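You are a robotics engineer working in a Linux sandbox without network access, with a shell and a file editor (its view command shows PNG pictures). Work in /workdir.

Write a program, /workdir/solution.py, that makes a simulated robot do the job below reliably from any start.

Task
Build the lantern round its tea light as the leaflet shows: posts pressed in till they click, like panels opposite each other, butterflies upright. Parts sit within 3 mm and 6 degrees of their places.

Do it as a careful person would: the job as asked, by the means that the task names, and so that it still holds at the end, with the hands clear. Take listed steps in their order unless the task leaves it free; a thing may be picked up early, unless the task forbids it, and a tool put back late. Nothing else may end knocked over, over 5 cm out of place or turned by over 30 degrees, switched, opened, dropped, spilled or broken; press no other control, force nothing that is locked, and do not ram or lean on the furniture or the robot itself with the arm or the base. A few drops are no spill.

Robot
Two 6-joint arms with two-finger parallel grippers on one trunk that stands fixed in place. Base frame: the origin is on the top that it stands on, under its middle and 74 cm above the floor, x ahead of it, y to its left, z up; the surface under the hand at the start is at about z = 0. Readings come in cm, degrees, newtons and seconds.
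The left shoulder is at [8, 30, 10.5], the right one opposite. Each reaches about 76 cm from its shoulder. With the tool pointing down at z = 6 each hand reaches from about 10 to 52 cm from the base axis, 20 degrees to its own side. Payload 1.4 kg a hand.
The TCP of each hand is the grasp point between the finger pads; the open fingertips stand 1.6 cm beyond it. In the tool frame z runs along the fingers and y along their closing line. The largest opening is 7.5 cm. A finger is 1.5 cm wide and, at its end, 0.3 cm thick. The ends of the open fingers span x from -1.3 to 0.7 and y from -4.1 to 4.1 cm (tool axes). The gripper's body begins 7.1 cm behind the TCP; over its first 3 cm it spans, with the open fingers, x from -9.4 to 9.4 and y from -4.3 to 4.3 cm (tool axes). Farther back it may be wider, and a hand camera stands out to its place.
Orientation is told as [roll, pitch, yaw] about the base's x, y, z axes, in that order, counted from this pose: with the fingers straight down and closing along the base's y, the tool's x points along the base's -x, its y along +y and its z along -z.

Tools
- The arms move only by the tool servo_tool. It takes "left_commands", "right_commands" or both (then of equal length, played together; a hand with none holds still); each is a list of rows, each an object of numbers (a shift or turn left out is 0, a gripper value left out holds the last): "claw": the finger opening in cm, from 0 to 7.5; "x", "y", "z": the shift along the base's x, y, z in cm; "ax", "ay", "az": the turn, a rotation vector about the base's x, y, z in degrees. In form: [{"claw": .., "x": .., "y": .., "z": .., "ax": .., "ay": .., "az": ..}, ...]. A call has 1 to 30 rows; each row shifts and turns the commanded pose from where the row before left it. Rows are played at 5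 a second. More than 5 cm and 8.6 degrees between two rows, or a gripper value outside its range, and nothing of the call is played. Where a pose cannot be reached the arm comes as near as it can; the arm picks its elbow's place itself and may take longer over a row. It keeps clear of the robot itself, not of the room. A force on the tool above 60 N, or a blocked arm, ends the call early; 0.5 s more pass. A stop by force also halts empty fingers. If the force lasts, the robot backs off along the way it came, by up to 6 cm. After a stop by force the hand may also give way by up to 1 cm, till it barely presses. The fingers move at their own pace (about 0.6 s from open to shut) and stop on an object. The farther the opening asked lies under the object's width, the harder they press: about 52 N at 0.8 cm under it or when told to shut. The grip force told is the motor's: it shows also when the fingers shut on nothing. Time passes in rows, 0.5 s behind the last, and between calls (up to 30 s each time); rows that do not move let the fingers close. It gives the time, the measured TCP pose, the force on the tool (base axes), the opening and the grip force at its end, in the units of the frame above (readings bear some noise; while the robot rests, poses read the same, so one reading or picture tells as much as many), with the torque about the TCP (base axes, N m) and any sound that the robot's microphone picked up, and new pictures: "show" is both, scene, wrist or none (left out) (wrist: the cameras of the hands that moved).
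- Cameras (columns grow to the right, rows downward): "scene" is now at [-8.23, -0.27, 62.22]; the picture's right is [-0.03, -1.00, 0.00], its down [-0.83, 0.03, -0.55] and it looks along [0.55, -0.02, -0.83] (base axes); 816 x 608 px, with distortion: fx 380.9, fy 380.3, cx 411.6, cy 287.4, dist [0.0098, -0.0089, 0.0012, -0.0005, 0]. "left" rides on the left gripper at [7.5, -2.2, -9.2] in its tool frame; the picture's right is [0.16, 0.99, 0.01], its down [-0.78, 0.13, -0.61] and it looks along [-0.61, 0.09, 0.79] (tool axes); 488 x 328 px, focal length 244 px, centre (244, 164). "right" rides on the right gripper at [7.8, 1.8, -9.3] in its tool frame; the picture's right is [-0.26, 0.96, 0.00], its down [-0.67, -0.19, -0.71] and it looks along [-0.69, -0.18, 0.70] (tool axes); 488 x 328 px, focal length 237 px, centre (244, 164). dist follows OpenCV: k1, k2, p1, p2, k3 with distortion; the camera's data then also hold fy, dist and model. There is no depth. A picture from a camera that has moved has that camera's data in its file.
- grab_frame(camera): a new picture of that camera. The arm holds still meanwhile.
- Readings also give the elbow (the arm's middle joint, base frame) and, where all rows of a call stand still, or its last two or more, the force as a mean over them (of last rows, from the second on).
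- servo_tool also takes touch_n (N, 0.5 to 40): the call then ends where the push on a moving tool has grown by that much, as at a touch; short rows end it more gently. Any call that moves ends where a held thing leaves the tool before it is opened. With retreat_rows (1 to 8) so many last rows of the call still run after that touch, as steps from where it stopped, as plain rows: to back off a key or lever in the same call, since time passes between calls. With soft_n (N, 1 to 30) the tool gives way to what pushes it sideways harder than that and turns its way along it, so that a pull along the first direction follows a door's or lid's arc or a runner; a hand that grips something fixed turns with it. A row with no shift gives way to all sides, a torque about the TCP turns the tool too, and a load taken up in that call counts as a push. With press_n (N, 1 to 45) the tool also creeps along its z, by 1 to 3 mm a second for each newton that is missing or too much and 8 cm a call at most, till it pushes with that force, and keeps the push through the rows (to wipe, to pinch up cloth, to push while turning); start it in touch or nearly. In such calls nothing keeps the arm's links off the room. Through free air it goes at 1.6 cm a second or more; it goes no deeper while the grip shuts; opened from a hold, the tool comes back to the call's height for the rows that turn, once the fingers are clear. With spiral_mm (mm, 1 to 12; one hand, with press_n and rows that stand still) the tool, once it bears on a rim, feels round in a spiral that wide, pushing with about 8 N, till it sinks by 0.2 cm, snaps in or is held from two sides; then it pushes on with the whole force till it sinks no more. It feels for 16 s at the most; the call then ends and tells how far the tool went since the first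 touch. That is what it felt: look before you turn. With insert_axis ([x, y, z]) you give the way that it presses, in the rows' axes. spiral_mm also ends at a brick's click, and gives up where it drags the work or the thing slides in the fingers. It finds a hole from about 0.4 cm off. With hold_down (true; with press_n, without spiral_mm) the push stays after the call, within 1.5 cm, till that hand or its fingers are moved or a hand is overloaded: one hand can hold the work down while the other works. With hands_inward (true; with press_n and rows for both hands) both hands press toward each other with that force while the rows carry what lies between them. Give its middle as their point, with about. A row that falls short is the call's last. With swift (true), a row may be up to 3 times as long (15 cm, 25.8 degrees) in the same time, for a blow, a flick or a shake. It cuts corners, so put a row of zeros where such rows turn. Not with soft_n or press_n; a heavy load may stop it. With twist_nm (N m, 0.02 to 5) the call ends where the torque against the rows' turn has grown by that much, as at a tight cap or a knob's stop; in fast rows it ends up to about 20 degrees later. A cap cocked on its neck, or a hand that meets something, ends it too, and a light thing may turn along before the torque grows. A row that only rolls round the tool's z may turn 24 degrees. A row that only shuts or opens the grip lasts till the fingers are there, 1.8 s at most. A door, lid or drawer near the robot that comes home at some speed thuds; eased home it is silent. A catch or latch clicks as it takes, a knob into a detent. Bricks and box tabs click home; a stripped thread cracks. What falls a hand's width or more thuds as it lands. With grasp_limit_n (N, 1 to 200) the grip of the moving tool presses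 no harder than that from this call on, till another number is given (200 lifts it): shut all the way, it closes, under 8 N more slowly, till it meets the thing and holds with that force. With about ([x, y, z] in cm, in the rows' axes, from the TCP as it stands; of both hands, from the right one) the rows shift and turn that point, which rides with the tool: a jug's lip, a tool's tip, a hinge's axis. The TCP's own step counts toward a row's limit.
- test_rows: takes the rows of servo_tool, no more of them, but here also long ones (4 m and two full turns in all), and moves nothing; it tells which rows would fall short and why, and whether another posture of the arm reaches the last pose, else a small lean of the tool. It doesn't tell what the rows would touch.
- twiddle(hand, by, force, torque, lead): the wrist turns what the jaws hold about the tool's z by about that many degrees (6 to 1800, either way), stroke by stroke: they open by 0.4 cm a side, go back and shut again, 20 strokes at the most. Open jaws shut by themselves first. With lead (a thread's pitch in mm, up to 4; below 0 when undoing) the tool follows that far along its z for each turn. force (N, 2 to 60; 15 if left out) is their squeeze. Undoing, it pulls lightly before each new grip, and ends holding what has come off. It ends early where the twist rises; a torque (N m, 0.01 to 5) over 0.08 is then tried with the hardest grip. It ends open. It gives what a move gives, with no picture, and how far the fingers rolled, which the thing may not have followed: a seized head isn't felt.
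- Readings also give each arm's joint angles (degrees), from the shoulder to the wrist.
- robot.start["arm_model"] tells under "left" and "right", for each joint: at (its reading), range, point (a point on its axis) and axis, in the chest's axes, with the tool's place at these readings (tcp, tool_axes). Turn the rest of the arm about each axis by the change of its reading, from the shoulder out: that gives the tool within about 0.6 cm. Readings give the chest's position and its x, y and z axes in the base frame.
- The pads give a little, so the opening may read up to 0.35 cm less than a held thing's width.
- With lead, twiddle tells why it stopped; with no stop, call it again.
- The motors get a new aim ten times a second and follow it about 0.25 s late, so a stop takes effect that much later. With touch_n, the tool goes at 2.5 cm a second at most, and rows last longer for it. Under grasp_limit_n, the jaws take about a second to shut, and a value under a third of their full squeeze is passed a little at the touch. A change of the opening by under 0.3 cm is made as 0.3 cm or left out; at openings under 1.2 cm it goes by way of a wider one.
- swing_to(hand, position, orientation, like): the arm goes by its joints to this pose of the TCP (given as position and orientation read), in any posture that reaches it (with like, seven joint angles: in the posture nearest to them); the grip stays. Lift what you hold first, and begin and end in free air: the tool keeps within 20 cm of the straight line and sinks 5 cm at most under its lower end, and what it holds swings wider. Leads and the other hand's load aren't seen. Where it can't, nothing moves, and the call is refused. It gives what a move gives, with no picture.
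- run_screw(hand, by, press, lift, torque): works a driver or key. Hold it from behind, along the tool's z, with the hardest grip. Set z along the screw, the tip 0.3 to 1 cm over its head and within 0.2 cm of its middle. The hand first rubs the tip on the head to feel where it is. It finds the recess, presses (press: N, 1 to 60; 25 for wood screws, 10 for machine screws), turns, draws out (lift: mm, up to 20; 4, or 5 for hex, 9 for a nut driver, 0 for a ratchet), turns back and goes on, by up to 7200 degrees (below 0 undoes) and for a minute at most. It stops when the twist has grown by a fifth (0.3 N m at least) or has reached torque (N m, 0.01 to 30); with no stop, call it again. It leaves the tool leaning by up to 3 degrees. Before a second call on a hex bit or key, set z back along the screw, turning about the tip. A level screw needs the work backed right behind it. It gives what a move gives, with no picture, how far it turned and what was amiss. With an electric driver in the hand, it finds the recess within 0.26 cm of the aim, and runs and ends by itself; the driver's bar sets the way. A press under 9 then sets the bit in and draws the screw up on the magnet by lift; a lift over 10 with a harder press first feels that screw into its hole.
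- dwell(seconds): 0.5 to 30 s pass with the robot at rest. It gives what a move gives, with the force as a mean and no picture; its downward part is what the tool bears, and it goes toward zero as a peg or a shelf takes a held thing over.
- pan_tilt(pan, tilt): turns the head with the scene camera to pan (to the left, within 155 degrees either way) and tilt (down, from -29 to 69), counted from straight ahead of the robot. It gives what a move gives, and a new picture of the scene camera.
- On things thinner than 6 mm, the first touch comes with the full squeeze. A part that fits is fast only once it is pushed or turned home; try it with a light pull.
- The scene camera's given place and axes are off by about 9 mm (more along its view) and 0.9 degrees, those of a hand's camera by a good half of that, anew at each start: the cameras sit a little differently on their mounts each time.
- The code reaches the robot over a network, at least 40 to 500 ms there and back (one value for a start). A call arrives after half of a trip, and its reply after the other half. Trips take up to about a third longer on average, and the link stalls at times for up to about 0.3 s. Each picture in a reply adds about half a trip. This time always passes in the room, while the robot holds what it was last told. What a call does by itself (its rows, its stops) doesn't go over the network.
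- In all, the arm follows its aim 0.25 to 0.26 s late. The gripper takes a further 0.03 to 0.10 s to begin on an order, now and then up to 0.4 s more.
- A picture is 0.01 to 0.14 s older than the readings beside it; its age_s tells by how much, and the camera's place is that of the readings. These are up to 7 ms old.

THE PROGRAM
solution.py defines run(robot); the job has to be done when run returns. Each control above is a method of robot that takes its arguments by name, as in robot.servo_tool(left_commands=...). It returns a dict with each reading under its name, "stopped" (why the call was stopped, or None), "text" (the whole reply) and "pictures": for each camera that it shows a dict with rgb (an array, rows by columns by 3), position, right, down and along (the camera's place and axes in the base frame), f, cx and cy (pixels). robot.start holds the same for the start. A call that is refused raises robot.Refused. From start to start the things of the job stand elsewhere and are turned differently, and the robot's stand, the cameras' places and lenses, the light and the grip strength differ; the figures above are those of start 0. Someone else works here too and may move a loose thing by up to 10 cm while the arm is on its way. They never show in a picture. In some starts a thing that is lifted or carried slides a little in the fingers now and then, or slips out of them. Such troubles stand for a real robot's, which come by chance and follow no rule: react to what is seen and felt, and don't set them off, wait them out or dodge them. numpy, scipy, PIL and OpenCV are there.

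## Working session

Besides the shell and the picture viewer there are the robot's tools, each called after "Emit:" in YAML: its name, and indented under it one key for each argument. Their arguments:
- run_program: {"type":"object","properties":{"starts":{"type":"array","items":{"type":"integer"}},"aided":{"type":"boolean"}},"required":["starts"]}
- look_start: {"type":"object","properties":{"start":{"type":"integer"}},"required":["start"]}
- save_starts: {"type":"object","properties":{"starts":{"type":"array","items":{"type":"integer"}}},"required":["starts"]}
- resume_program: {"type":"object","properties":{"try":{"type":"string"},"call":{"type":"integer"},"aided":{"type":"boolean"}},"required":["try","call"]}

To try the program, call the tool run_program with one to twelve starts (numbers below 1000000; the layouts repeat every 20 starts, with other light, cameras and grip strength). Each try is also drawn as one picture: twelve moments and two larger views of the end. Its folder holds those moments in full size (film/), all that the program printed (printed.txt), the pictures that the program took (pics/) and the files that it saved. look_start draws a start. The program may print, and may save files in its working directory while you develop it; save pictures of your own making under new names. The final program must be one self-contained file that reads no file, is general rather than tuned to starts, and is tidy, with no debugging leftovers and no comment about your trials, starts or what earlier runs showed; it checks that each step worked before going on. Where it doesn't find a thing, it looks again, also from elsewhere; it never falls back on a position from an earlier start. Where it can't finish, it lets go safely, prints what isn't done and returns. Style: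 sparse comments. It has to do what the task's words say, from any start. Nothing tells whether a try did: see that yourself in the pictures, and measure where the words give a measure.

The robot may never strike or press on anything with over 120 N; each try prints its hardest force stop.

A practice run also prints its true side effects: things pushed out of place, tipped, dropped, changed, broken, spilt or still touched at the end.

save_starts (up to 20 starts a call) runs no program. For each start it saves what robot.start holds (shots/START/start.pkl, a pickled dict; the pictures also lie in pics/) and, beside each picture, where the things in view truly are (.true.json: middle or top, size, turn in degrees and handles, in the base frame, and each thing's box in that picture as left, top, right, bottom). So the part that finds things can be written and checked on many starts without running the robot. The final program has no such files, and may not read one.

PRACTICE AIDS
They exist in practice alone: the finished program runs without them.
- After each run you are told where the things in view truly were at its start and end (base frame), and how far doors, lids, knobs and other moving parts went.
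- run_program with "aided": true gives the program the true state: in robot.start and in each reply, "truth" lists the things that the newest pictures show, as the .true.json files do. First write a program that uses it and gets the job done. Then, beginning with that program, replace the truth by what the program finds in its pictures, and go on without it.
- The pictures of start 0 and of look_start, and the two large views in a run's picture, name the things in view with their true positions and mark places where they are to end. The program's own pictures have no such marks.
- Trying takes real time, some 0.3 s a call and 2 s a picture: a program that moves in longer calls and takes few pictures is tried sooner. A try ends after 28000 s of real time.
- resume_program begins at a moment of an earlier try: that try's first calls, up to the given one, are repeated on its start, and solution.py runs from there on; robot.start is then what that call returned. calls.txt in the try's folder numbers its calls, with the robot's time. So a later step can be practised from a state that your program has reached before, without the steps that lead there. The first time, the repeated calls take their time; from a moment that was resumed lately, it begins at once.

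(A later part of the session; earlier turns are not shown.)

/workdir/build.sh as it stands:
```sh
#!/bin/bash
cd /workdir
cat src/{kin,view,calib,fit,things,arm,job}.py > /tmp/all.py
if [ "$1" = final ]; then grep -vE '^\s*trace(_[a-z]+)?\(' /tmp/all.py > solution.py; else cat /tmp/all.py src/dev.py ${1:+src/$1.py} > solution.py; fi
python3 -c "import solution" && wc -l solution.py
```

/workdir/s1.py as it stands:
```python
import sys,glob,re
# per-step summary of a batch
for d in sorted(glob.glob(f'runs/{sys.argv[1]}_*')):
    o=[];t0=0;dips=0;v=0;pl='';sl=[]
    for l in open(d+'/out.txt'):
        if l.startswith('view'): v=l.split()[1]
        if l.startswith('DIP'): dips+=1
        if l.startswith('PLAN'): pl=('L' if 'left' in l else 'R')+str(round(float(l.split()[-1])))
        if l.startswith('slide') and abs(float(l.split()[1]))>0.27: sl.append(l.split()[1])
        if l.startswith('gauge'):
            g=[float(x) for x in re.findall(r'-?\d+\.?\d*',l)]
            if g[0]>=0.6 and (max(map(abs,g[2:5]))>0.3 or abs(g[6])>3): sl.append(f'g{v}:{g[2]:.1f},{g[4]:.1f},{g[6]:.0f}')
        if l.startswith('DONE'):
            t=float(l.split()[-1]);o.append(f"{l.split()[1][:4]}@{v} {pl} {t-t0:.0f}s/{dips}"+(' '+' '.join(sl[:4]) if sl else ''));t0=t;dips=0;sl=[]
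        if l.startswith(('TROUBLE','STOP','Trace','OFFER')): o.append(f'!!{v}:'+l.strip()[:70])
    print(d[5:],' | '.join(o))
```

Emit:
run_program:
  starts: [97,100,101,102,103,104,105,106,107,108,109,110]

```text
start 97: the program ran to its end; ended at 945 s after 528 calls; force stops 0; side effects: none; picture: runs/030_start97/film.png
truly, at the start (base frame, cm): square lantern base middle [24.5, -0.2, 0.4], turned -120.0 degrees; teal butterfly panel middle [24.0, 20.8, 4.7], turned -93.0 degrees; purple flower panel middle [28.2, 20.6, 4.7], turned -93.0 degrees; teal butterfly panel middle [32.4, 20.4, 4.7], turned -93.0 degrees; purple flower panel middle [36.5, 20.2, 4.7], turned -93.0 degrees; white wax tea light middle [25.7, -25.0, 1.2], turned 179.0 degrees; lantern roof middle [21.3, -17.8, 3.2], turned 84.0 degrees; grooved post middle [23.5, 13.7, 4.7], turned -49.0 degrees; grooved post middle [27.6, 13.5, 4.7], turned 72.0 degrees; grooved post middle [31.8, 13.3, 4.7], turned -4.0 degrees; grooved post middle [35.9, 13.1, 4.7], turned 171.0 degrees; panel rack middle [29.9, 18.1, 0.5], turned -93.0 degrees; roof board middle [22.0, -19.3, -0.1], turned -94.0 degrees; lantern leaflet middle [54.3, -7.8, 11.8], turned -105.0 degrees; pink napkin middle [23.2, -51.9, 0.9], its own corners [[19.0, -54.4, -0.6], [14.7, -47.7, -0.6], [21.0, -40.5, -0.6], [33.0, -62.0, -0.6]], 32% lying open
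truly, at the end (base frame, cm): square lantern base middle [24.6, -0.2, 0.4], turned -120.0 degrees; teal butterfly panel middle [27.9, -2.1, 5.1], turned -120.0 degrees; purple flower panel middle [22.7, -3.5, 5.1], turned -30.0 degrees; teal butterfly panel middle [21.3, 1.7, 5.1], turned -120.0 degrees; purple flower panel middle [26.4, 3.0, 5.1], turned -30.0 degrees; lantern roof middle [24.6, -0.3, 11.8], turned 150.0 degrees; grooved post middle [19.5, -1.6, 4.8], turned -29.0 degrees; grooved post middle [29.7, 1.1, 4.8], turned 60.0 degrees; grooved post middle [26.0, -5.4, 4.8], turned -30.0 degrees; grooved post middle [23.2, 4.9, 4.8], turned 150.0 degrees; pink napkin middle [23.2, -51.9, 0.9], its own corners [[19.0, -54.4, -0.6], [14.7, -47.7, -0.6], [21.0, -40.5, -0.6], [33.0, -62.0, -0.6]], 32% lying open; roof board middle [22.0, -19.3, -0.1], turned -94.0 degrees; panel rack middle [29.9, 18.1, 0.5], turned -93.0 degrees
The lantern is built.

start 100: the program ran to its end; ended at 823 s after 479 calls; force stops 0; side effects: none; picture: runs/030_start100/film.png
truly, at the start (base frame, cm): square lantern base middle [24.5, -2.5, 0.9], turned -96.0 degrees; teal butterfly panel middle [24.1, 19.4, 5.1], turned -92.0 degrees; purple flower panel middle [28.1, 19.3, 5.1], turned -92.0 degrees; teal butterfly panel middle [32.1, 19.2, 5.1], turned -92.0 degrees; purple flower panel middle [36.1, 19.0, 5.1], turned -92.0 degrees; white wax tea light middle [24.7, -16.5, 1.8], turned 24.0 degrees; lantern roof middle [31.1, -28.0, 3.7], turned -120.0 degrees; grooved post middle [23.6, 12.6, 5.1], turned 153.0 degrees; grooved post middle [27.6, 12.4, 5.1], turned 121.0 degrees; grooved post middle [31.6, 12.3, 5.1], turned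 -52.0 degrees; grooved post middle [35.7, 12.2, 5.1], turned -61.0 degrees; roof board middle [28.1, -21.5, 0.5], turned -102.0 degrees; panel rack middle [29.8, 16.9, 1.1], turned -92.0 degrees; lantern leaflet middle [57.0, -8.5, 13.1], turned -94.0 degrees; pink napkin middle [27.9, -54.4, 1.5], its own corners [[23.9, -57.2, 0.0], [19.1, -50.8, 0.0], [25.0, -43.2, 0.0], [38.3, -63.8, 0.0]], 32% lying open
truly, at the end (base frame, cm): square lantern base middle [24.5, -2.5, 0.9], turned -96.0 degrees; teal butterfly panel middle [24.2, -6.2, 5.5], turned -5.0 degrees; purple flower panel middle [28.1, -2.9, 5.5], turned -95.0 degrees; teal butterfly panel middle [24.8, 1.1, 5.5], turned -6.0 degrees; purple flower panel middle [20.9, -2.2, 5.5], turned -96.0 degrees; white wax tea light middle [24.4, -2.6, 2.1], turned 43.0 degrees; lantern roof middle [24.6, -2.5, 12.0], turned -6.0 degrees; grooved post middle [27.8, -6.5, 5.2], turned 174.0 degrees; grooved post middle [28.5, 0.7, 5.2], turned 174.0 degrees; grooved post middle [21.2, 1.4, 5.2], turned -95.0 degrees; grooved post middle [20.5, -5.8, 5.2], turned 175.0 degrees; pink napkin middle [27.9, -54.4, 1.5], its own corners [[23.9, -57.2, 0.0], [19.1, -50.8, 0.0], [25.0, -43.2, 0.0], [38.3, -63.8, 0.0]], 32% lying open; roof board middle [28.1, -21.5, 0.5], turned -102.0 degrees; panel rack middle [29.8, 16.9, 1.1], turned -92.0 degrees
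The lantern is built.

start 101: the program ran to its end; ended at 835 s after 470 calls; force stops 0; side effects: none; picture: runs/030_start101/film.png
truly, at the start (base frame, cm): square lantern base middle [20.6, -10.6, 0.5], turned -15.0 degrees; teal butterfly panel middle [11.7, 13.4, 4.7], turned -78.0 degrees; purple flower panel middle [15.7, 14.2, 4.7], turned -78.0 degrees; teal butterfly panel middle [19.6, 15.0, 4.7], turned -78.0 degrees; purple flower panel middle [23.5, 15.8, 4.7], turned -78.0 degrees; white wax tea light middle [22.8, -21.6, 1.3], turned 20.0 degrees; lantern roof middle [33.3, -29.6, 3.2], turned -41.0 degrees; grooved post middle [12.9, 6.6, 4.7], turned -64.0 degrees; grooved post middle [16.8, 7.4, 4.7], turned 140.0 degrees; grooved post middle [20.8, 8.3, 4.7], turned -144.0 degrees; grooved post middle [24.7, 9.1, 4.7], turned 130.0 degrees; roof board middle [27.5, -26.1, 0.1], turned -85.0 degrees; lantern leaflet middle [47.2, -4.5, 11.9], turned -72.0 degrees; panel rack middle [17.9, 12.3, 0.7], turned -78.0 degrees; pink napkin middle [37.7, -57.1, 1.1], its own corners [[34.7, -61.0, -0.4], [28.2, -56.2, -0.4], [31.6, -47.2, -0.4], [50.4, -63.1, -0.4]], 32% lying open
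truly, at the end (base frame, cm): square lantern base middle [20.8, -10.1, 0.5], turned -14.0 degrees; teal butterfly panel middle [24.4, -10.9, 5.1], turned -104.0 degrees; purple flower panel middle [20.0, -13.6, 5.1], turned 166.0 degrees; teal butterfly panel middle [17.3, -9.2, 5.1], turned -104.0 degrees; purple flower panel middle [21.7, -6.6, 5.1], turned -14.0 degrees; lantern roof middle [20.9, -10.2, 11.6], turned 76.0 degrees; grooved post middle [18.2, -5.7, 4.8], turned -104.0 degrees; grooved post middle [16.4, -12.7, 4.8], turned 75.0 degrees; grooved post middle [25.2, -7.5, 4.8], turned -104.0 degrees; grooved post middle [23.5, -14.5, 4.8], turned 166.0 degrees; pink napkin middle [37.7, -57.1, 1.1], its own corners [[34.7, -61.0, -0.4], [28.2, -56.2, -0.4], [31.6, -47.2, -0.4], [50.4, -63.1, -0.4]], 32% lying open; roof board middle [27.5, -26.1, 0.1], turned -85.0 degrees; panel rack middle [17.7, 12.3, 0.7], turned -78.0 degrees
The lantern is built.

start 102: the program ran to its end; ended at 870 s after 417 calls; force stops 0; side effects: none; picture: runs/030_start102/film.png
truly, at the start (base frame, cm): square lantern base middle [28.0, -1.0, 0.9], turned 39.0 degrees; teal butterfly panel middle [27.4, 18.2, 5.0], turned -91.0 degrees; purple flower panel middle [23.5, 18.2, 5.0], turned -91.0 degrees; teal butterfly panel middle [31.4, 18.1, 5.0], turned -91.0 degrees; purple flower panel middle [35.3, 18.0, 5.0], turned -91.0 degrees; white wax tea light middle [25.4, -19.1, 1.7], turned 39.0 degrees; lantern roof middle [37.3, -16.8, 3.3], turned 100.0 degrees; grooved post middle [23.1, 11.5, 5.0], turned -94.0 degrees; grooved post middle [27.1, 11.4, 5.0], turned -59.0 degrees; grooved post middle [31.0, 11.3, 5.0],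 turned -107.0 degrees; grooved post middle [35.0, 11.2, 5.0], turned -66.0 degrees; roof board middle [29.5, -22.5, 0.4], turned -87.0 degrees; panel rack middle [29.1, 15.9, 1.0], turned -91.0 degrees; lantern leaflet middle [52.9, 6.1, 12.6], turned -88.0 degrees; pink napkin middle [33.1, -55.3, 1.5], its own corners [[29.3, -58.4, 0.0], [24.0, -52.4, 0.0], [29.2, -44.3, 0.0], [44.2, -63.8, 0.0]], 32% lying open
truly, at the end (base frame, cm): square lantern base middle [28.1, -1.1, 0.9], turned 39.0 degrees; teal butterfly panel middle [25.2, -3.3, 5.4], turned -51.0 degrees; purple flower panel middle [30.3, -3.9, 5.4], turned -141.0 degrees; teal butterfly panel middle [30.8, 1.1, 5.4], turned -51.0 degrees; purple flower panel middle [25.8, 1.7, 5.4], turned -141.0 degrees; white wax tea light middle [28.0, -1.2, 2.1], turned 61.0 degrees; lantern roof middle [28.0, -1.0, 11.7], turned 129.0 degrees; grooved post middle [33.1, -1.6, 5.1], turned -142.0 degrees; grooved post middle [27.5, -6.1, 5.1], turned 39.0 degrees; grooved post middle [23.0, -0.5, 5.1], turned -51.0 degrees; grooved post middle [28.6, 4.0, 5.1], turned -142.0 degrees; pink napkin middle [33.1, -55.3, 1.5], its own corners [[29.3, -58.4, 0.0], [24.0, -52.4, 0.0], [29.2, -44.3, 0.0], [44.2, -63.8, 0.0]], 32% lying open; roof board middle [29.5, -22.5, 0.4], turned -87.0 degrees; panel rack middle [29.1, 15.8, 1.0], turned -91.0 degrees
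The lantern is built.

start 103: the program ran to its end; ended at 1000 s after 549 calls; force stops 0; side effects: none; picture: runs/030_start103/film.png
truly, at the start (base frame, cm): square lantern base middle [22.8, -1.1, 0.4], turned 16.0 degrees; teal butterfly panel middle [18.6, 18.3, 4.6], turned -78.0 degrees; purple flower panel middle [22.6, 19.1, 4.6], turned -78.0 degrees; teal butterfly panel middle [26.5, 19.9, 4.6], turned -78.0 degrees; purple flower panel middle [30.5, 20.7, 4.6], turned -78.0 degrees; white wax tea light middle [38.5, -26.0, 1.2], turned 57.0 degrees; lantern roof middle [35.7, -16.4, 3.1], turned 5.0 degrees; grooved post middle [19.8, 11.4, 4.6], turned -148.0 degrees; grooved post middle [23.7, 12.3, 4.6], turned -155.0 degrees; grooved post middle [27.7, 13.1, 4.6], turned 179.0 degrees; grooved post middle [31.7, 13.9, 4.6], turned 11.0 degrees; roof board middle [31.8, -22.4, -0.1], turned -80.0 degrees; panel rack middle [24.8, 17.2, 0.5], turned -78.0 degrees; pink napkin middle [44.2, -53.1, 1.0], its own corners [[41.1, -56.9, -0.5], [34.7, -52.1, -0.5], [38.2, -43.2, -0.5], [56.8, -59.1, -0.5]], 32% lying open; lantern leaflet middle [56.1, -4.5, 12.3], turned -82.0 degrees
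truly, at the end (base frame, cm): square lantern base middle [22.8, -1.1, 0.4], turned 15.0 degrees; teal butterfly panel middle [23.8, -4.7, 5.0], turned -165.0 degrees; purple flower panel middle [26.3, -0.1, 5.0], turned -75.0 degrees; teal butterfly panel middle [21.8, 2.4, 5.0], turned 15.0 degrees; purple flower panel middle [19.3, -2.1, 5.0], turned -75.0 degrees; lantern roof middle [22.8, -1.1, 11.5], turned 16.0 degrees; grooved post middle [27.3, -3.7, 4.7], turned -74.0 degrees; grooved post middle [18.3, 1.4, 4.7], turned -164.0 degrees; grooved post middle [25.4, 3.4, 4.7], turned 105.0 degrees; grooved post middle [20.3, -5.6, 4.7], turned -74.0 degrees; pink napkin middle [44.2, -53.1, 1.0], its own corners [[41.1, -56.9, -0.5], [34.7, -52.1, -0.5], [38.2, -43.2, -0.5], [56.8, -59.1, -0.5]], 32% lying open; roof board middle [31.8, -22.4, -0.1], turned -80.0 degrees; panel rack middle [24.8, 17.2, 0.5], turned -78.0 degrees
The lantern is built.

start 104: the program ran to its end; ended at 725 s after 397 calls; force stops 0; side effects: none; picture: runs/030_start104/film.png
truly, at the start (base frame, cm): square lantern base middle [25.4, 0.4, 0.1], turned 99.0 degrees; teal butterfly panel middle [28.0, 20.4, 4.3], turned -113.0 degrees; purple flower panel middle [31.7, 18.9, 4.3], turned -113.0 degrees; teal butterfly panel middle [35.4, 17.3, 4.3], turned -113.0 degrees; purple flower panel middle [39.1, 15.8, 4.3], turned -113.0 degrees; white wax tea light middle [21.9, -18.1, 1.0], turned 58.0 degrees; lantern roof middle [33.6, -14.9, 2.6], turned 121.0 degrees; grooved post middle [25.1, 14.1, 4.3], turned 115.0 degrees; grooved post middle [28.9, 12.6, 4.3], turned 72.0 degrees; grooved post middle [32.6, 11.0, 4.3], turned -178.0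 degrees; grooved post middle [36.3, 9.5, 4.3], turned -19.0 degrees; panel rack middle [32.5, 16.0, 0.3], turned -113.0 degrees; roof board middle [26.7, -20.3, -0.3], turned -91.0 degrees; lantern leaflet middle [55.0, -4.3, 12.1], turned -104.0 degrees; pink napkin middle [22.0, -53.2, 0.7], its own corners [[17.8, -55.5, -0.8], [13.7, -48.6, -0.8], [20.4, -41.7, -0.8], [31.4, -63.7, -0.8]], 32% lying open
truly, at the end (base frame, cm): square lantern base middle [25.4, 0.4, 0.1], turned 99.0 degrees; teal butterfly panel middle [26.0, -3.2, 4.7], turned 9.0 degrees; purple flower panel middle [29.1, 1.0, 4.7], turned 99.0 degrees; teal butterfly panel middle [24.8, 4.0, 4.7], turned 9.0 degrees; purple flower panel middle [21.8, -0.1, 4.7], turned 99.0 degrees; white wax tea light middle [25.4, 0.3, 1.3], turned 91.0 degrees; lantern roof middle [25.5, 0.4, 11.2], turned -171.0 degrees; grooved post middle [28.5, 4.6, 4.4], turned 99.0 degrees; grooved post middle [29.6, -2.6, 4.4], turned 9.0 degrees; grooved post middle [21.3, 3.4, 4.4], turned 99.0 degrees; grooved post middle [22.4, -3.8, 4.4], turned -81.0 degrees; pink napkin middle [22.0, -53.2, 0.7], its own corners [[17.8, -55.5, -0.8], [13.7, -48.6, -0.8], [20.4, -41.7, -0.8], [31.4, -63.7, -0.8]], 32% lying open; roof board middle [26.7, -20.3, -0.3], turned -91.0 degrees; panel rack middle [32.5, 16.0, 0.3], turned -113.0 degrees
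The lantern is built.

start 105: the program ran to its end; ended at 862 s after 523 calls; force stops 0; side effects: none; picture: runs/030_start105/film.png
truly, at the start (base frame, cm): square lantern base middle [20.5, -12.8, 0.3], turned 77.0 degrees; teal butterfly panel middle [22.1, 12.8, 4.4], turned -99.0 degrees; purple flower panel middle [25.7, 12.2, 4.4], turned -99.0 degrees; teal butterfly panel middle [29.8, 11.6, 4.4], turned -99.0 degrees; purple flower panel middle [33.4, 11.0, 4.4], turned -99.0 degrees; white wax tea light middle [14.5, -29.9, 1.3], turned -19.0 degrees; lantern roof middle [26.3, -34.0, 3.2], turned 91.0 degrees; grooved post middle [21.1, 6.2, 4.4], turned 178.0 degrees; grooved post middle [24.9, 5.6, 4.4], turned -12.0 degrees; grooved post middle [28.7, 5.0, 4.4], turned -161.0 degrees; grooved post middle [32.6, 4.4, 4.4], turned -116.0 degrees; roof board middle [22.1, -29.5, 0.0], turned -97.0 degrees; lantern leaflet middle [51.9, -9.6, 12.6], turned -95.0 degrees; panel rack middle [27.5, 9.7, 0.5], turned -99.0 degrees; pink napkin middle [20.7, -61.1, 1.0], its own corners [[16.5, -63.6, -0.5], [12.2, -56.8, -0.5], [18.7, -49.7, -0.5], [30.3, -71.3, -0.5]], 32% lying open
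truly, at the end (base frame, cm): square lantern base middle [20.8, -12.4, 0.3], turned 77.0 degrees; purple flower panel middle [17.4, -11.6, 4.8], turned -103.0 degrees; lantern roof middle [20.9, -12.5, 11.1], turned 167.0 degrees; grooved post middle [16.6, -15.0, 4.5], turned -14.0 degrees; grooved post middle [18.2, -8.2, 4.5], turned -103.0 degrees; roof board middle [22.1, -29.5, 0.0], turned -97.0 degrees; pink napkin middle [20.7, -61.1, 1.0], its own corners [[16.5, -63.6, -0.5], [12.2, -56.8, -0.5], [18.7, -49.7, -0.5], [30.3, -71.3, -0.5]], 32% lying open; panel rack middle [27.7, 9.7, 0.5], turned -100.0 degrees; lantern leaflet middle [51.9, -9.6, 12.6], turned -95.0 degrees
The lantern is built.

start 106: the program ran to its end; ended at 819 s after 410 calls; force stops 0; side effects: none; picture: runs/030_start106/film.png
truly, at the start (base frame, cm): square lantern base middle [22.6, -3.8, 0.0], turned -51.0 degrees; teal butterfly panel middle [22.8, 16.1, 4.1], turned -103.0 degrees; purple flower panel middle [26.6, 15.2, 4.1], turned -103.0 degrees; teal butterfly panel middle [30.4, 14.3, 4.1], turned -103.0 degrees; purple flower panel middle [34.1, 13.4, 4.1], turned -103.0 degrees; white wax tea light middle [15.8, -15.4, 0.9], turned 29.0 degrees; lantern roof middle [25.7, -18.8, 2.7], turned 25.0 degrees; grooved post middle [21.1, 9.7, 4.1], turned 86.0 degrees; grooved post middle [24.8, 8.8, 4.1], turned 93.0 degrees; grooved post middle [28.6, 7.9, 4.1], turned 140.0 degrees; grooved post middle [32.4, 7.0, 4.1], turned 82.0 degrees; roof board middle [22.7, -18.8, -0.4], turned -87.0 degrees; lantern leaflet middle [48.2, -16.4, 11.8], turned -97.0 degrees; panel rack middle [27.8, 12.7, 0.2], turned -103.0 degrees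; pink napkin middle [15.8, -55.1, 0.7], its own corners [[11.4, -57.2, -0.8], [7.7, -50.1, -0.8], [14.7, -43.6, -0.8], [24.6, -66.1, -0.8]], 32% lying open
truly, at the end (base frame, cm): square lantern base middle [22.6, -3.8, 0.0], turned -50.0 degrees; teal butterfly panel middle [24.9, -6.5, 4.5], turned -140.0 degrees; purple flower panel middle [19.9, -6.0, 4.5], turned -50.0 degrees; teal butterfly panel middle [20.3, -1.1, 4.5], turned -140.0 degrees; purple flower panel middle [25.3, -1.6, 4.5], turned -51.0 degrees; white wax tea light middle [22.6, -3.9, 1.2], turned 38.0 degrees; lantern roof middle [22.5, -3.9, 10.8], turned 40.0 degrees; grooved post middle [27.6, -4.3, 4.2], turned 130.0 degrees; grooved post middle [22.1, -8.8, 4.2], turned 130.0 degrees; grooved post middle [17.6, -3.4, 4.2], turned -140.0 degrees; grooved post middle [23.0, 1.1, 4.2], turned 40.0 degrees; pink napkin middle [15.8, -55.1, 0.7], its own corners [[11.4, -57.2, -0.8], [7.7, -50.1, -0.8], [14.7, -43.6, -0.8], [24.6, -66.1, -0.8]], 32% lying open; roof board middle [22.7, -18.8, -0.4], turned -87.0 degrees; panel rack middle [27.4, 12.7, 0.2], turned -104.0 degrees; lantern leaflet middle [48.2, -16.4, 11.8], turned -97.0 degrees
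The lantern is built.

start 107: the program ran to its end; ended at 751 s after 422 calls; force stops 0; side effects: none; picture: runs/030_start107/film.png
truly, at the start (base frame, cm): square lantern base middle [30.5, -13.5, 0.6], turned 11.0 degrees; teal butterfly panel middle [28.9, 10.4, 4.7], turned -114.0 degrees; purple flower panel middle [32.5, 8.8, 4.7], turned -114.0 degrees; teal butterfly panel middle [36.1, 7.2, 4.7], turned -114.0 degrees; purple flower panel middle [39.5, 5.7, 4.7], turned -114.0 degrees; white wax tea light middle [23.4, -27.6, 1.4], turned -126.0 degrees; lantern roof middle [34.0, -30.5, 3.3], turned -141.0 degrees; grooved post middle [26.2, 4.2, 4.7], turned 130.0 degrees; grooved post middle [29.8, 2.6, 4.7], turned -154.0 degrees; grooved post middle [33.3, 1.1, 4.7], turned -83.0 degrees; grooved post middle [36.9, -0.5, 4.7], turned 36.0 degrees; roof board middle [29.0, -29.6, 0.2], turned -99.0 degrees; lantern leaflet middle [58.2, -15.1, 12.1], turned -92.0 degrees; panel rack middle [33.4, 6.0, 0.8], turned -114.0 degrees; pink napkin middle [26.6, -64.2, 1.2], its own corners [[22.4, -66.7, -0.3], [18.0, -60.0, -0.3], [24.4, -52.8, -0.3], [36.3, -74.3, -0.3]], 32% lying open
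truly, at the end (base frame, cm): square lantern base middle [30.6, -13.5, 0.6], turned 12.0 degrees; teal butterfly panel middle [27.1, -14.3, 5.1], turned -78.0 degrees; purple flower panel middle [29.9, -10.0, 5.1], turned -168.0 degrees; lantern roof middle [30.6, -13.5, 11.4], turned -168.0 degrees; grooved post middle [27.8, -17.7, 4.8], turned 102.0 degrees; grooved post middle [33.3, -9.3, 4.8], turned -78.0 degrees; grooved post middle [26.4, -10.8, 4.8], turned 12.0 degrees; roof board middle [29.0, -29.6, 0.2], turned -99.0 degrees; pink napkin middle [26.6, -64.2, 1.2], its own corners [[22.4, -66.7, -0.3], [18.0, -60.0, -0.3], [24.4, -52.8, -0.3], [36.3, -74.3, -0.3]], 32% lying open; panel rack middle [33.5, 5.9, 0.8], turned -114.0 degrees; lantern leaflet middle [58.2, -15.1, 12.1], turned -92.0 degrees
The lantern is built.

start 108: the program ran to its end; ended at 980 s after 505 calls; force stops 0; side effects: none; picture: runs/030_start108/film.png
truly, at the start (base frame, cm): square lantern base middle [17.4, -9.8, 0.8], turned -177.0 degrees; teal butterfly panel middle [17.0, 13.6, 5.1], turned -103.0 degrees; purple flower panel middle [24.7, 11.7, 5.1], turned -103.0 degrees; teal butterfly panel middle [21.0, 12.6, 5.1], turned -103.0 degrees; purple flower panel middle [28.7, 10.8, 5.1], turned -103.0 degrees; white wax tea light middle [15.3, -32.4, 1.7], turned 102.0 degrees; lantern roof middle [31.2, -30.9, 3.4], turned -90.0 degrees; grooved post middle [15.2, 6.8, 5.1], turned 131.0 degrees; grooved post middle [19.2, 5.9, 5.1], turned 25.0 degrees; grooved post middle [23.1, 4.9, 5.1], turned 97.0 degrees; grooved post middle [27.1, 4.0, 5.1], turned -160.0 degrees; roof board middle [22.0, -27.7, 0.4], turned -92.0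 degrees; panel rack middle [22.2, 9.9, 0.9], turned -103.0 degrees; lantern leaflet middle [44.4, 0.3, 12.7], turned -90.0 degrees; pink napkin middle [23.3, -61.3, 1.4], its own corners [[19.5, -64.3, -0.1], [14.3, -58.2, -0.1], [19.8, -50.2, -0.1], [34.2, -70.2, -0.1]], 32% lying open
truly, at the end (base frame, cm): square lantern base middle [17.5, -9.7, 0.8], turned -176.0 degrees; teal butterfly panel middle [13.8, -10.0, 5.4], turned -86.0 degrees; lantern roof middle [17.6, -9.8, 12.0], turned 3.0 degrees; grooved post middle [13.6, -6.3, 5.1], turned 3.0 degrees; grooved post middle [14.1, -13.6, 5.1], turned -176.0 degrees; roof board middle [22.0, -27.7, 0.4], turned -92.0 degrees; pink napkin middle [23.3, -61.3, 1.4], its own corners [[19.5, -64.3, -0.1], [14.3, -58.2, -0.1], [19.8, -50.2, -0.1], [34.2, -70.2, -0.1]], 32% lying open; panel rack middle [22.1, 9.9, 0.9], turned -103.0 degrees
The lantern is built.

start 109: the program ran to its end; ended at 1185 s after 663 calls; force stops 0; side effects: none; picture: runs/030_start109/film.png
truly, at the start (base frame, cm): square lantern base middle [26.3, -6.1, 0.4], turned -13.0 degrees; teal butterfly panel middle [27.8, 15.9, 4.8], turned -107.0 degrees; purple flower panel middle [31.8, 14.7, 4.8], turned -107.0 degrees; teal butterfly panel middle [35.9, 13.5, 4.8], turned -107.0 degrees; purple flower panel middle [39.9, 12.3, 4.8], turned -107.0 degrees; white wax tea light middle [27.1, -25.8, 1.4], turned 37.0 degrees; lantern roof middle [35.6, -21.8, 3.4], turned -171.0 degrees; grooved post middle [25.5, 9.1, 4.8], turned 19.0 degrees; grooved post middle [29.5, 7.9, 4.8], turned 106.0 degrees; grooved post middle [33.6, 6.7, 4.8], turned -149.0 degrees; grooved post middle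 [37.6, 5.5, 4.8], turned -152.0 degrees; roof board middle [30.0, -22.5, 0.0], turned -91.0 degrees; panel rack middle [32.9, 11.9, 0.5], turned -107.0 degrees; lantern leaflet middle [55.1, 4.9, 11.9], turned -89.0 degrees; pink napkin middle [30.0, -57.4, 0.9], its own corners [[26.0, -60.2, -0.6], [21.2, -53.7, -0.6], [27.2, -46.1, -0.6], [40.3, -66.9, -0.6]], 32% lying open
truly, at the end (base frame, cm): square lantern base middle [26.3, -6.1, 0.4], turned -14.0 degrees; purple flower panel middle [22.6, -5.1, 5.2], turned -104.0 degrees; lantern roof middle [26.3, -6.1, 12.0], turned -104.0 degrees; grooved post middle [30.8, -3.3, 4.9], turned 167.0 degrees; grooved post middle [21.7, -8.8, 4.9], turned -103.0 degrees; grooved post middle [23.5, -1.5, 4.9], turned 166.0 degrees; pink napkin middle [30.0, -57.4, 0.9], its own corners [[26.0, -60.2, -0.6], [21.2, -53.7, -0.6], [27.2, -46.1, -0.6], [40.3, -66.9, -0.6]], 32% lying open; roof board middle [30.0, -22.5, 0.0], turned -91.0 degrees; panel rack middle [32.7, 12.0, 0.5], turned -107.0 degrees
The lantern is built.

start 110: the program ran to its end; ended at 836 s after 423 calls; force stops 0; side effects: none; picture: runs/030_start110/film.png
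truly, at the start (base frame, cm): square lantern base middle [29.3, 1.1, 0.4], turned 151.0 degrees; teal butterfly panel middle [26.0, 23.6, 4.5], turned -101.0 degrees; purple flower panel middle [29.8, 22.9, 4.5], turned -101.0 degrees; teal butterfly panel middle [33.6, 22.2, 4.5], turned -101.0 degrees; purple flower panel middle [37.4, 21.4, 4.5], turned -101.0 degrees; white wax tea light middle [20.4, -18.6, 1.2], turned 54.0 degrees; lantern roof middle [34.2, -23.1, 2.9], turned -94.0 degrees; grooved post middle [24.5, 17.1, 4.5], turned 160.0 degrees; grooved post middle [28.3, 16.4, 4.5], turned -48.0 degrees; grooved post middle [32.2, 15.6, 4.5], turned 44.0 degrees; grooved post middle [36.0, 14.9, 4.5], turned 88.0 degrees; panel rack middle [31.1, 20.4, 0.5], turned -101.0 degrees; roof board middle [28.0, -18.6, 0.0], turned -90.0 degrees; pink napkin middle [26.6, -49.9, 1.0], its own corners [[22.5, -52.5, -0.5], [18.0, -45.9, -0.5], [24.2, -38.6, -0.5], [36.6, -59.7, -0.5]], 32% lying open; lantern leaflet middle [53.4, 2.2, 11.8], turned -87.0 degrees
truly, at the end (base frame, cm): square lantern base middle [29.3, 1.1, 0.4], turned 151.0 degrees; teal butterfly panel middle [32.4, -0.5, 4.8], turned -119.0 degrees; purple flower panel middle [27.6, -2.0, 4.8], turned -29.0 degrees; teal butterfly panel middle [26.2, 2.8, 4.8], turned -119.0 degrees; purple flower panel middle [31.0, 4.2, 4.8], turned -29.0 degrees; white wax tea light middle [29.3, 1.0, 1.5], turned 66.0 degrees; lantern roof middle [29.3, 1.2, 11.1], turned -29.0 degrees; grooved post middle [30.7, -3.7, 4.5], turned 151.0 degrees; grooved post middle [27.9, 5.9, 4.5], turned -119.0 degrees; grooved post middle [24.5, -0.2, 4.5], turned 61.0 degrees; grooved post middle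 [34.1, 2.5, 4.5], turned 61.0 degrees; pink napkin middle [26.6, -49.9, 1.0], its own corners [[22.5, -52.5, -0.5], [18.0, -45.9, -0.5], [24.2, -38.6, -0.5], [36.6, -59.7, -0.5]], 32% lying open; panel rack middle [31.1, 20.4, 0.5], turned -101.0 degrees; roof board middle [28.0, -18.6, 0.0], turned -90.0 degrees
The lantern is built.
```

```bash
cd /workdir && ./build.sh final; python3 lint.py; grep -n "trace" solution.py | head; wc -l solution.py; grep -n "#" solution.py | head -60; python3 -c "import ast;ast.parse(open('solution.py').read())"; grep -n "open(\|print(" solution.py
```

```text
2203 solution.py
never read [('run', 2189), ('_', 493)]
default never passed __init__ k
2203 solution.py
15:# ---------------------------------------------------------------- geometry
159:# ---------------------------------------------------------------- pictures
280:    # Unlike grain, a line goes on to either side.
360:# ---------------------------------------------------------------- where an arm truly is
523:# ---------------------------------------------------------------- fitting edge models
650:# ---------------------------------------------------------------- the things of the kit
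1172:# ---------------------------------------------------------------- moving an arm
1457:# ---------------------------------------------------------------- knowing the bench
1682:# ---------------------------------------------------------------- building
1814:            # Near the base the post mirrors it, and its tip does not stand out.
1888:                    # Touch tells what the picture cannot: how far along the line of sight the peg is.
2196:        print(f"Stopped: {trouble}. Not built in: {', '.join(to_do)}.")
2201:        print(f"The hands are not cleared away: {trouble}.")
2203:        print("The lantern is built.")
```

```bash
cd /workdir && python3 s1.py 030 2>&1 | tail -60
```

```text
030_start100 tea@17 R3 75s/1 | post@28 R15 79s/1 | post@46 L15 182s/2 | post@54 L15 62s/1 | post@65 L15 69s/1 -0.45 | teal@76 L16 84s/1 | teal@85 L22 57s/1 | purp@95 L16 74s/1 | purp@103 L16 64s/1 | roof@117 R10 68s/1
030_start101 tea@17 R3 80s/1 | post@31 R15 103s/2 | post@42 R15 107s/2 | post@51 R15 61s/1 | post@60 R15 55s/1 | teal@68 R22 99s/1 | teal@78 R16 73s/1 | purp@92 R22 86s/2 g83:0.1,-0.7,-1 | purp@105 L22 99s/1 | roof@118 R10 63s/1
030_start102 tea@17 R3 88s/1 | post@31 L15 116s/2 | post@39 L15 69s/1 | post@49 L15 102s/2 | post@58 L15 74s/1 | teal@67 L16 100s/1 | teal@75 L16 67s/1 | purp@84 R29 90s/1 g80:0.1,-0.6,-0 | purp@92 L16 82s/1 | roof@105 R18 73s/1
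030_start103 tea@17 R3 85s/1 | post@30 L15 102s/1 | post@40 L15 81s/2 | post@54 L15 187s/2 | post@65 L15 83s/2 | teal@73 R22 112s/1 | teal@84 L22 95s/1 | purp@94 L16 120s/1 | purp@103 L16 61s/1 | roof@112 R10 65s/1
030_start104 !!10:TROUBLE the tea light is no longer where it was | tea@23 R3 116s/1 | post@35 L15 83s/1 | post@43 L15 65s/1 | post@53 L15 55s/1 | post@61 L15 51s/1 | teal@72 L22 95s/1 | teal@80 L16 59s/1 | purp@88 L10 61s/1 | purp@97 L16 74s/1 | roof@108 R18 55s/1
030_start105 tea@17 R-7 84s/1 g15:-0.3,-1.9,11 | post@30 R15 98s/2 | post@41 R15 83s/1 -1.91 1.91 | post@54 R22 123s/2 | post@68 R15 93s/2 | teal@76 R22 100s/1 | teal@85 R22 99s/1 | purp@93 R16 67s/1 | purp@101 R22 58s/1 | roof@113 R10 49s/1
030_start106 tea@18 R3 84s/1 | post@26 R15 72s/1 | post@34 R22 62s/1 | post@48 L15 99s/2 | post@58 L15 81s/2 | teal@66 R22 104s/1 | teal@74 R16 82s/1 | purp@82 L16 83s/1 | purp@90 L16 60s/1 | roof@102 R10 82s/1
030_start107 tea@17 R3 75s/1 | post@27 R15 72s/1 | !!36:TROUBLE the post is not to be seen in the fingers | post@50 R15 107s/1 -0.44 g31:-0.3,-0.0,-6 0.44 -1.67 | post@62 R22 83s/2 | post@72 R15 74s/2 | teal@80 R22 87s/1 | teal@88 R22 68s/1 | purp@96 R16 71s/1 | purp@105 R22 59s/1 | roof@115 R10 48s/1
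030_start108 tea@17 R-7 99s/1 | post@29 R15 90s/2 | post@39 R15 86s/2 | post@51 R15 125s/2 | post@62 R15 107s/2 | teal@71 R16 136s/1 g66:0.1,-0.3,-0 | teal@79 R16 70s/1 | purp@87 R22 88s/1 g83:0.1,-0.4,-0 | purp@95 R22 86s/1 | roof@109 R10 83s/1
030_start109 tea@17 R3 90s/1 | post@29 R22 103s/2 | post@45 R22 208s/2 | post@59 R15 121s/2 | post@75 L15 100s/1 | teal@86 L16 122s/1 | teal@101 L29 138s/3 | purp@109 R29 118s/1 | purp@118 R22 117s/1 | roof@130 R10 59s/1
030_start110 tea@18 R3 92s/1 | post@30 L15 98s/1 | post@38 L15 65s/1 | post@46 L15 64s/1 -2.06 | post@57 L15 117s/2 | teal@65 L22 86s/1 | teal@74 L16 76s/1 | purp@84 L16 74s/1 | purp@92 L16 72s/1 | !!96:STOP stopped in row 7 (right hand): the held thing left the tool; the  | !!96:TROUBLE the roof did not come up | roof@108 R18 82s/1
030_start97 tea@18 R3 102s/1 | post@31 L15 89s/1 | post@39 L15 61s/1 | post@47 L15 54s/1 | post@58 L15 102s/2 | teal@68 L22 103s/1 | teal@87 L29 162s/4 g73:0.1,-0.7,-0 | purp@98 L16 82s/1 | purp@108 L22 107s/1 | roof@120 R10 74s/1
```

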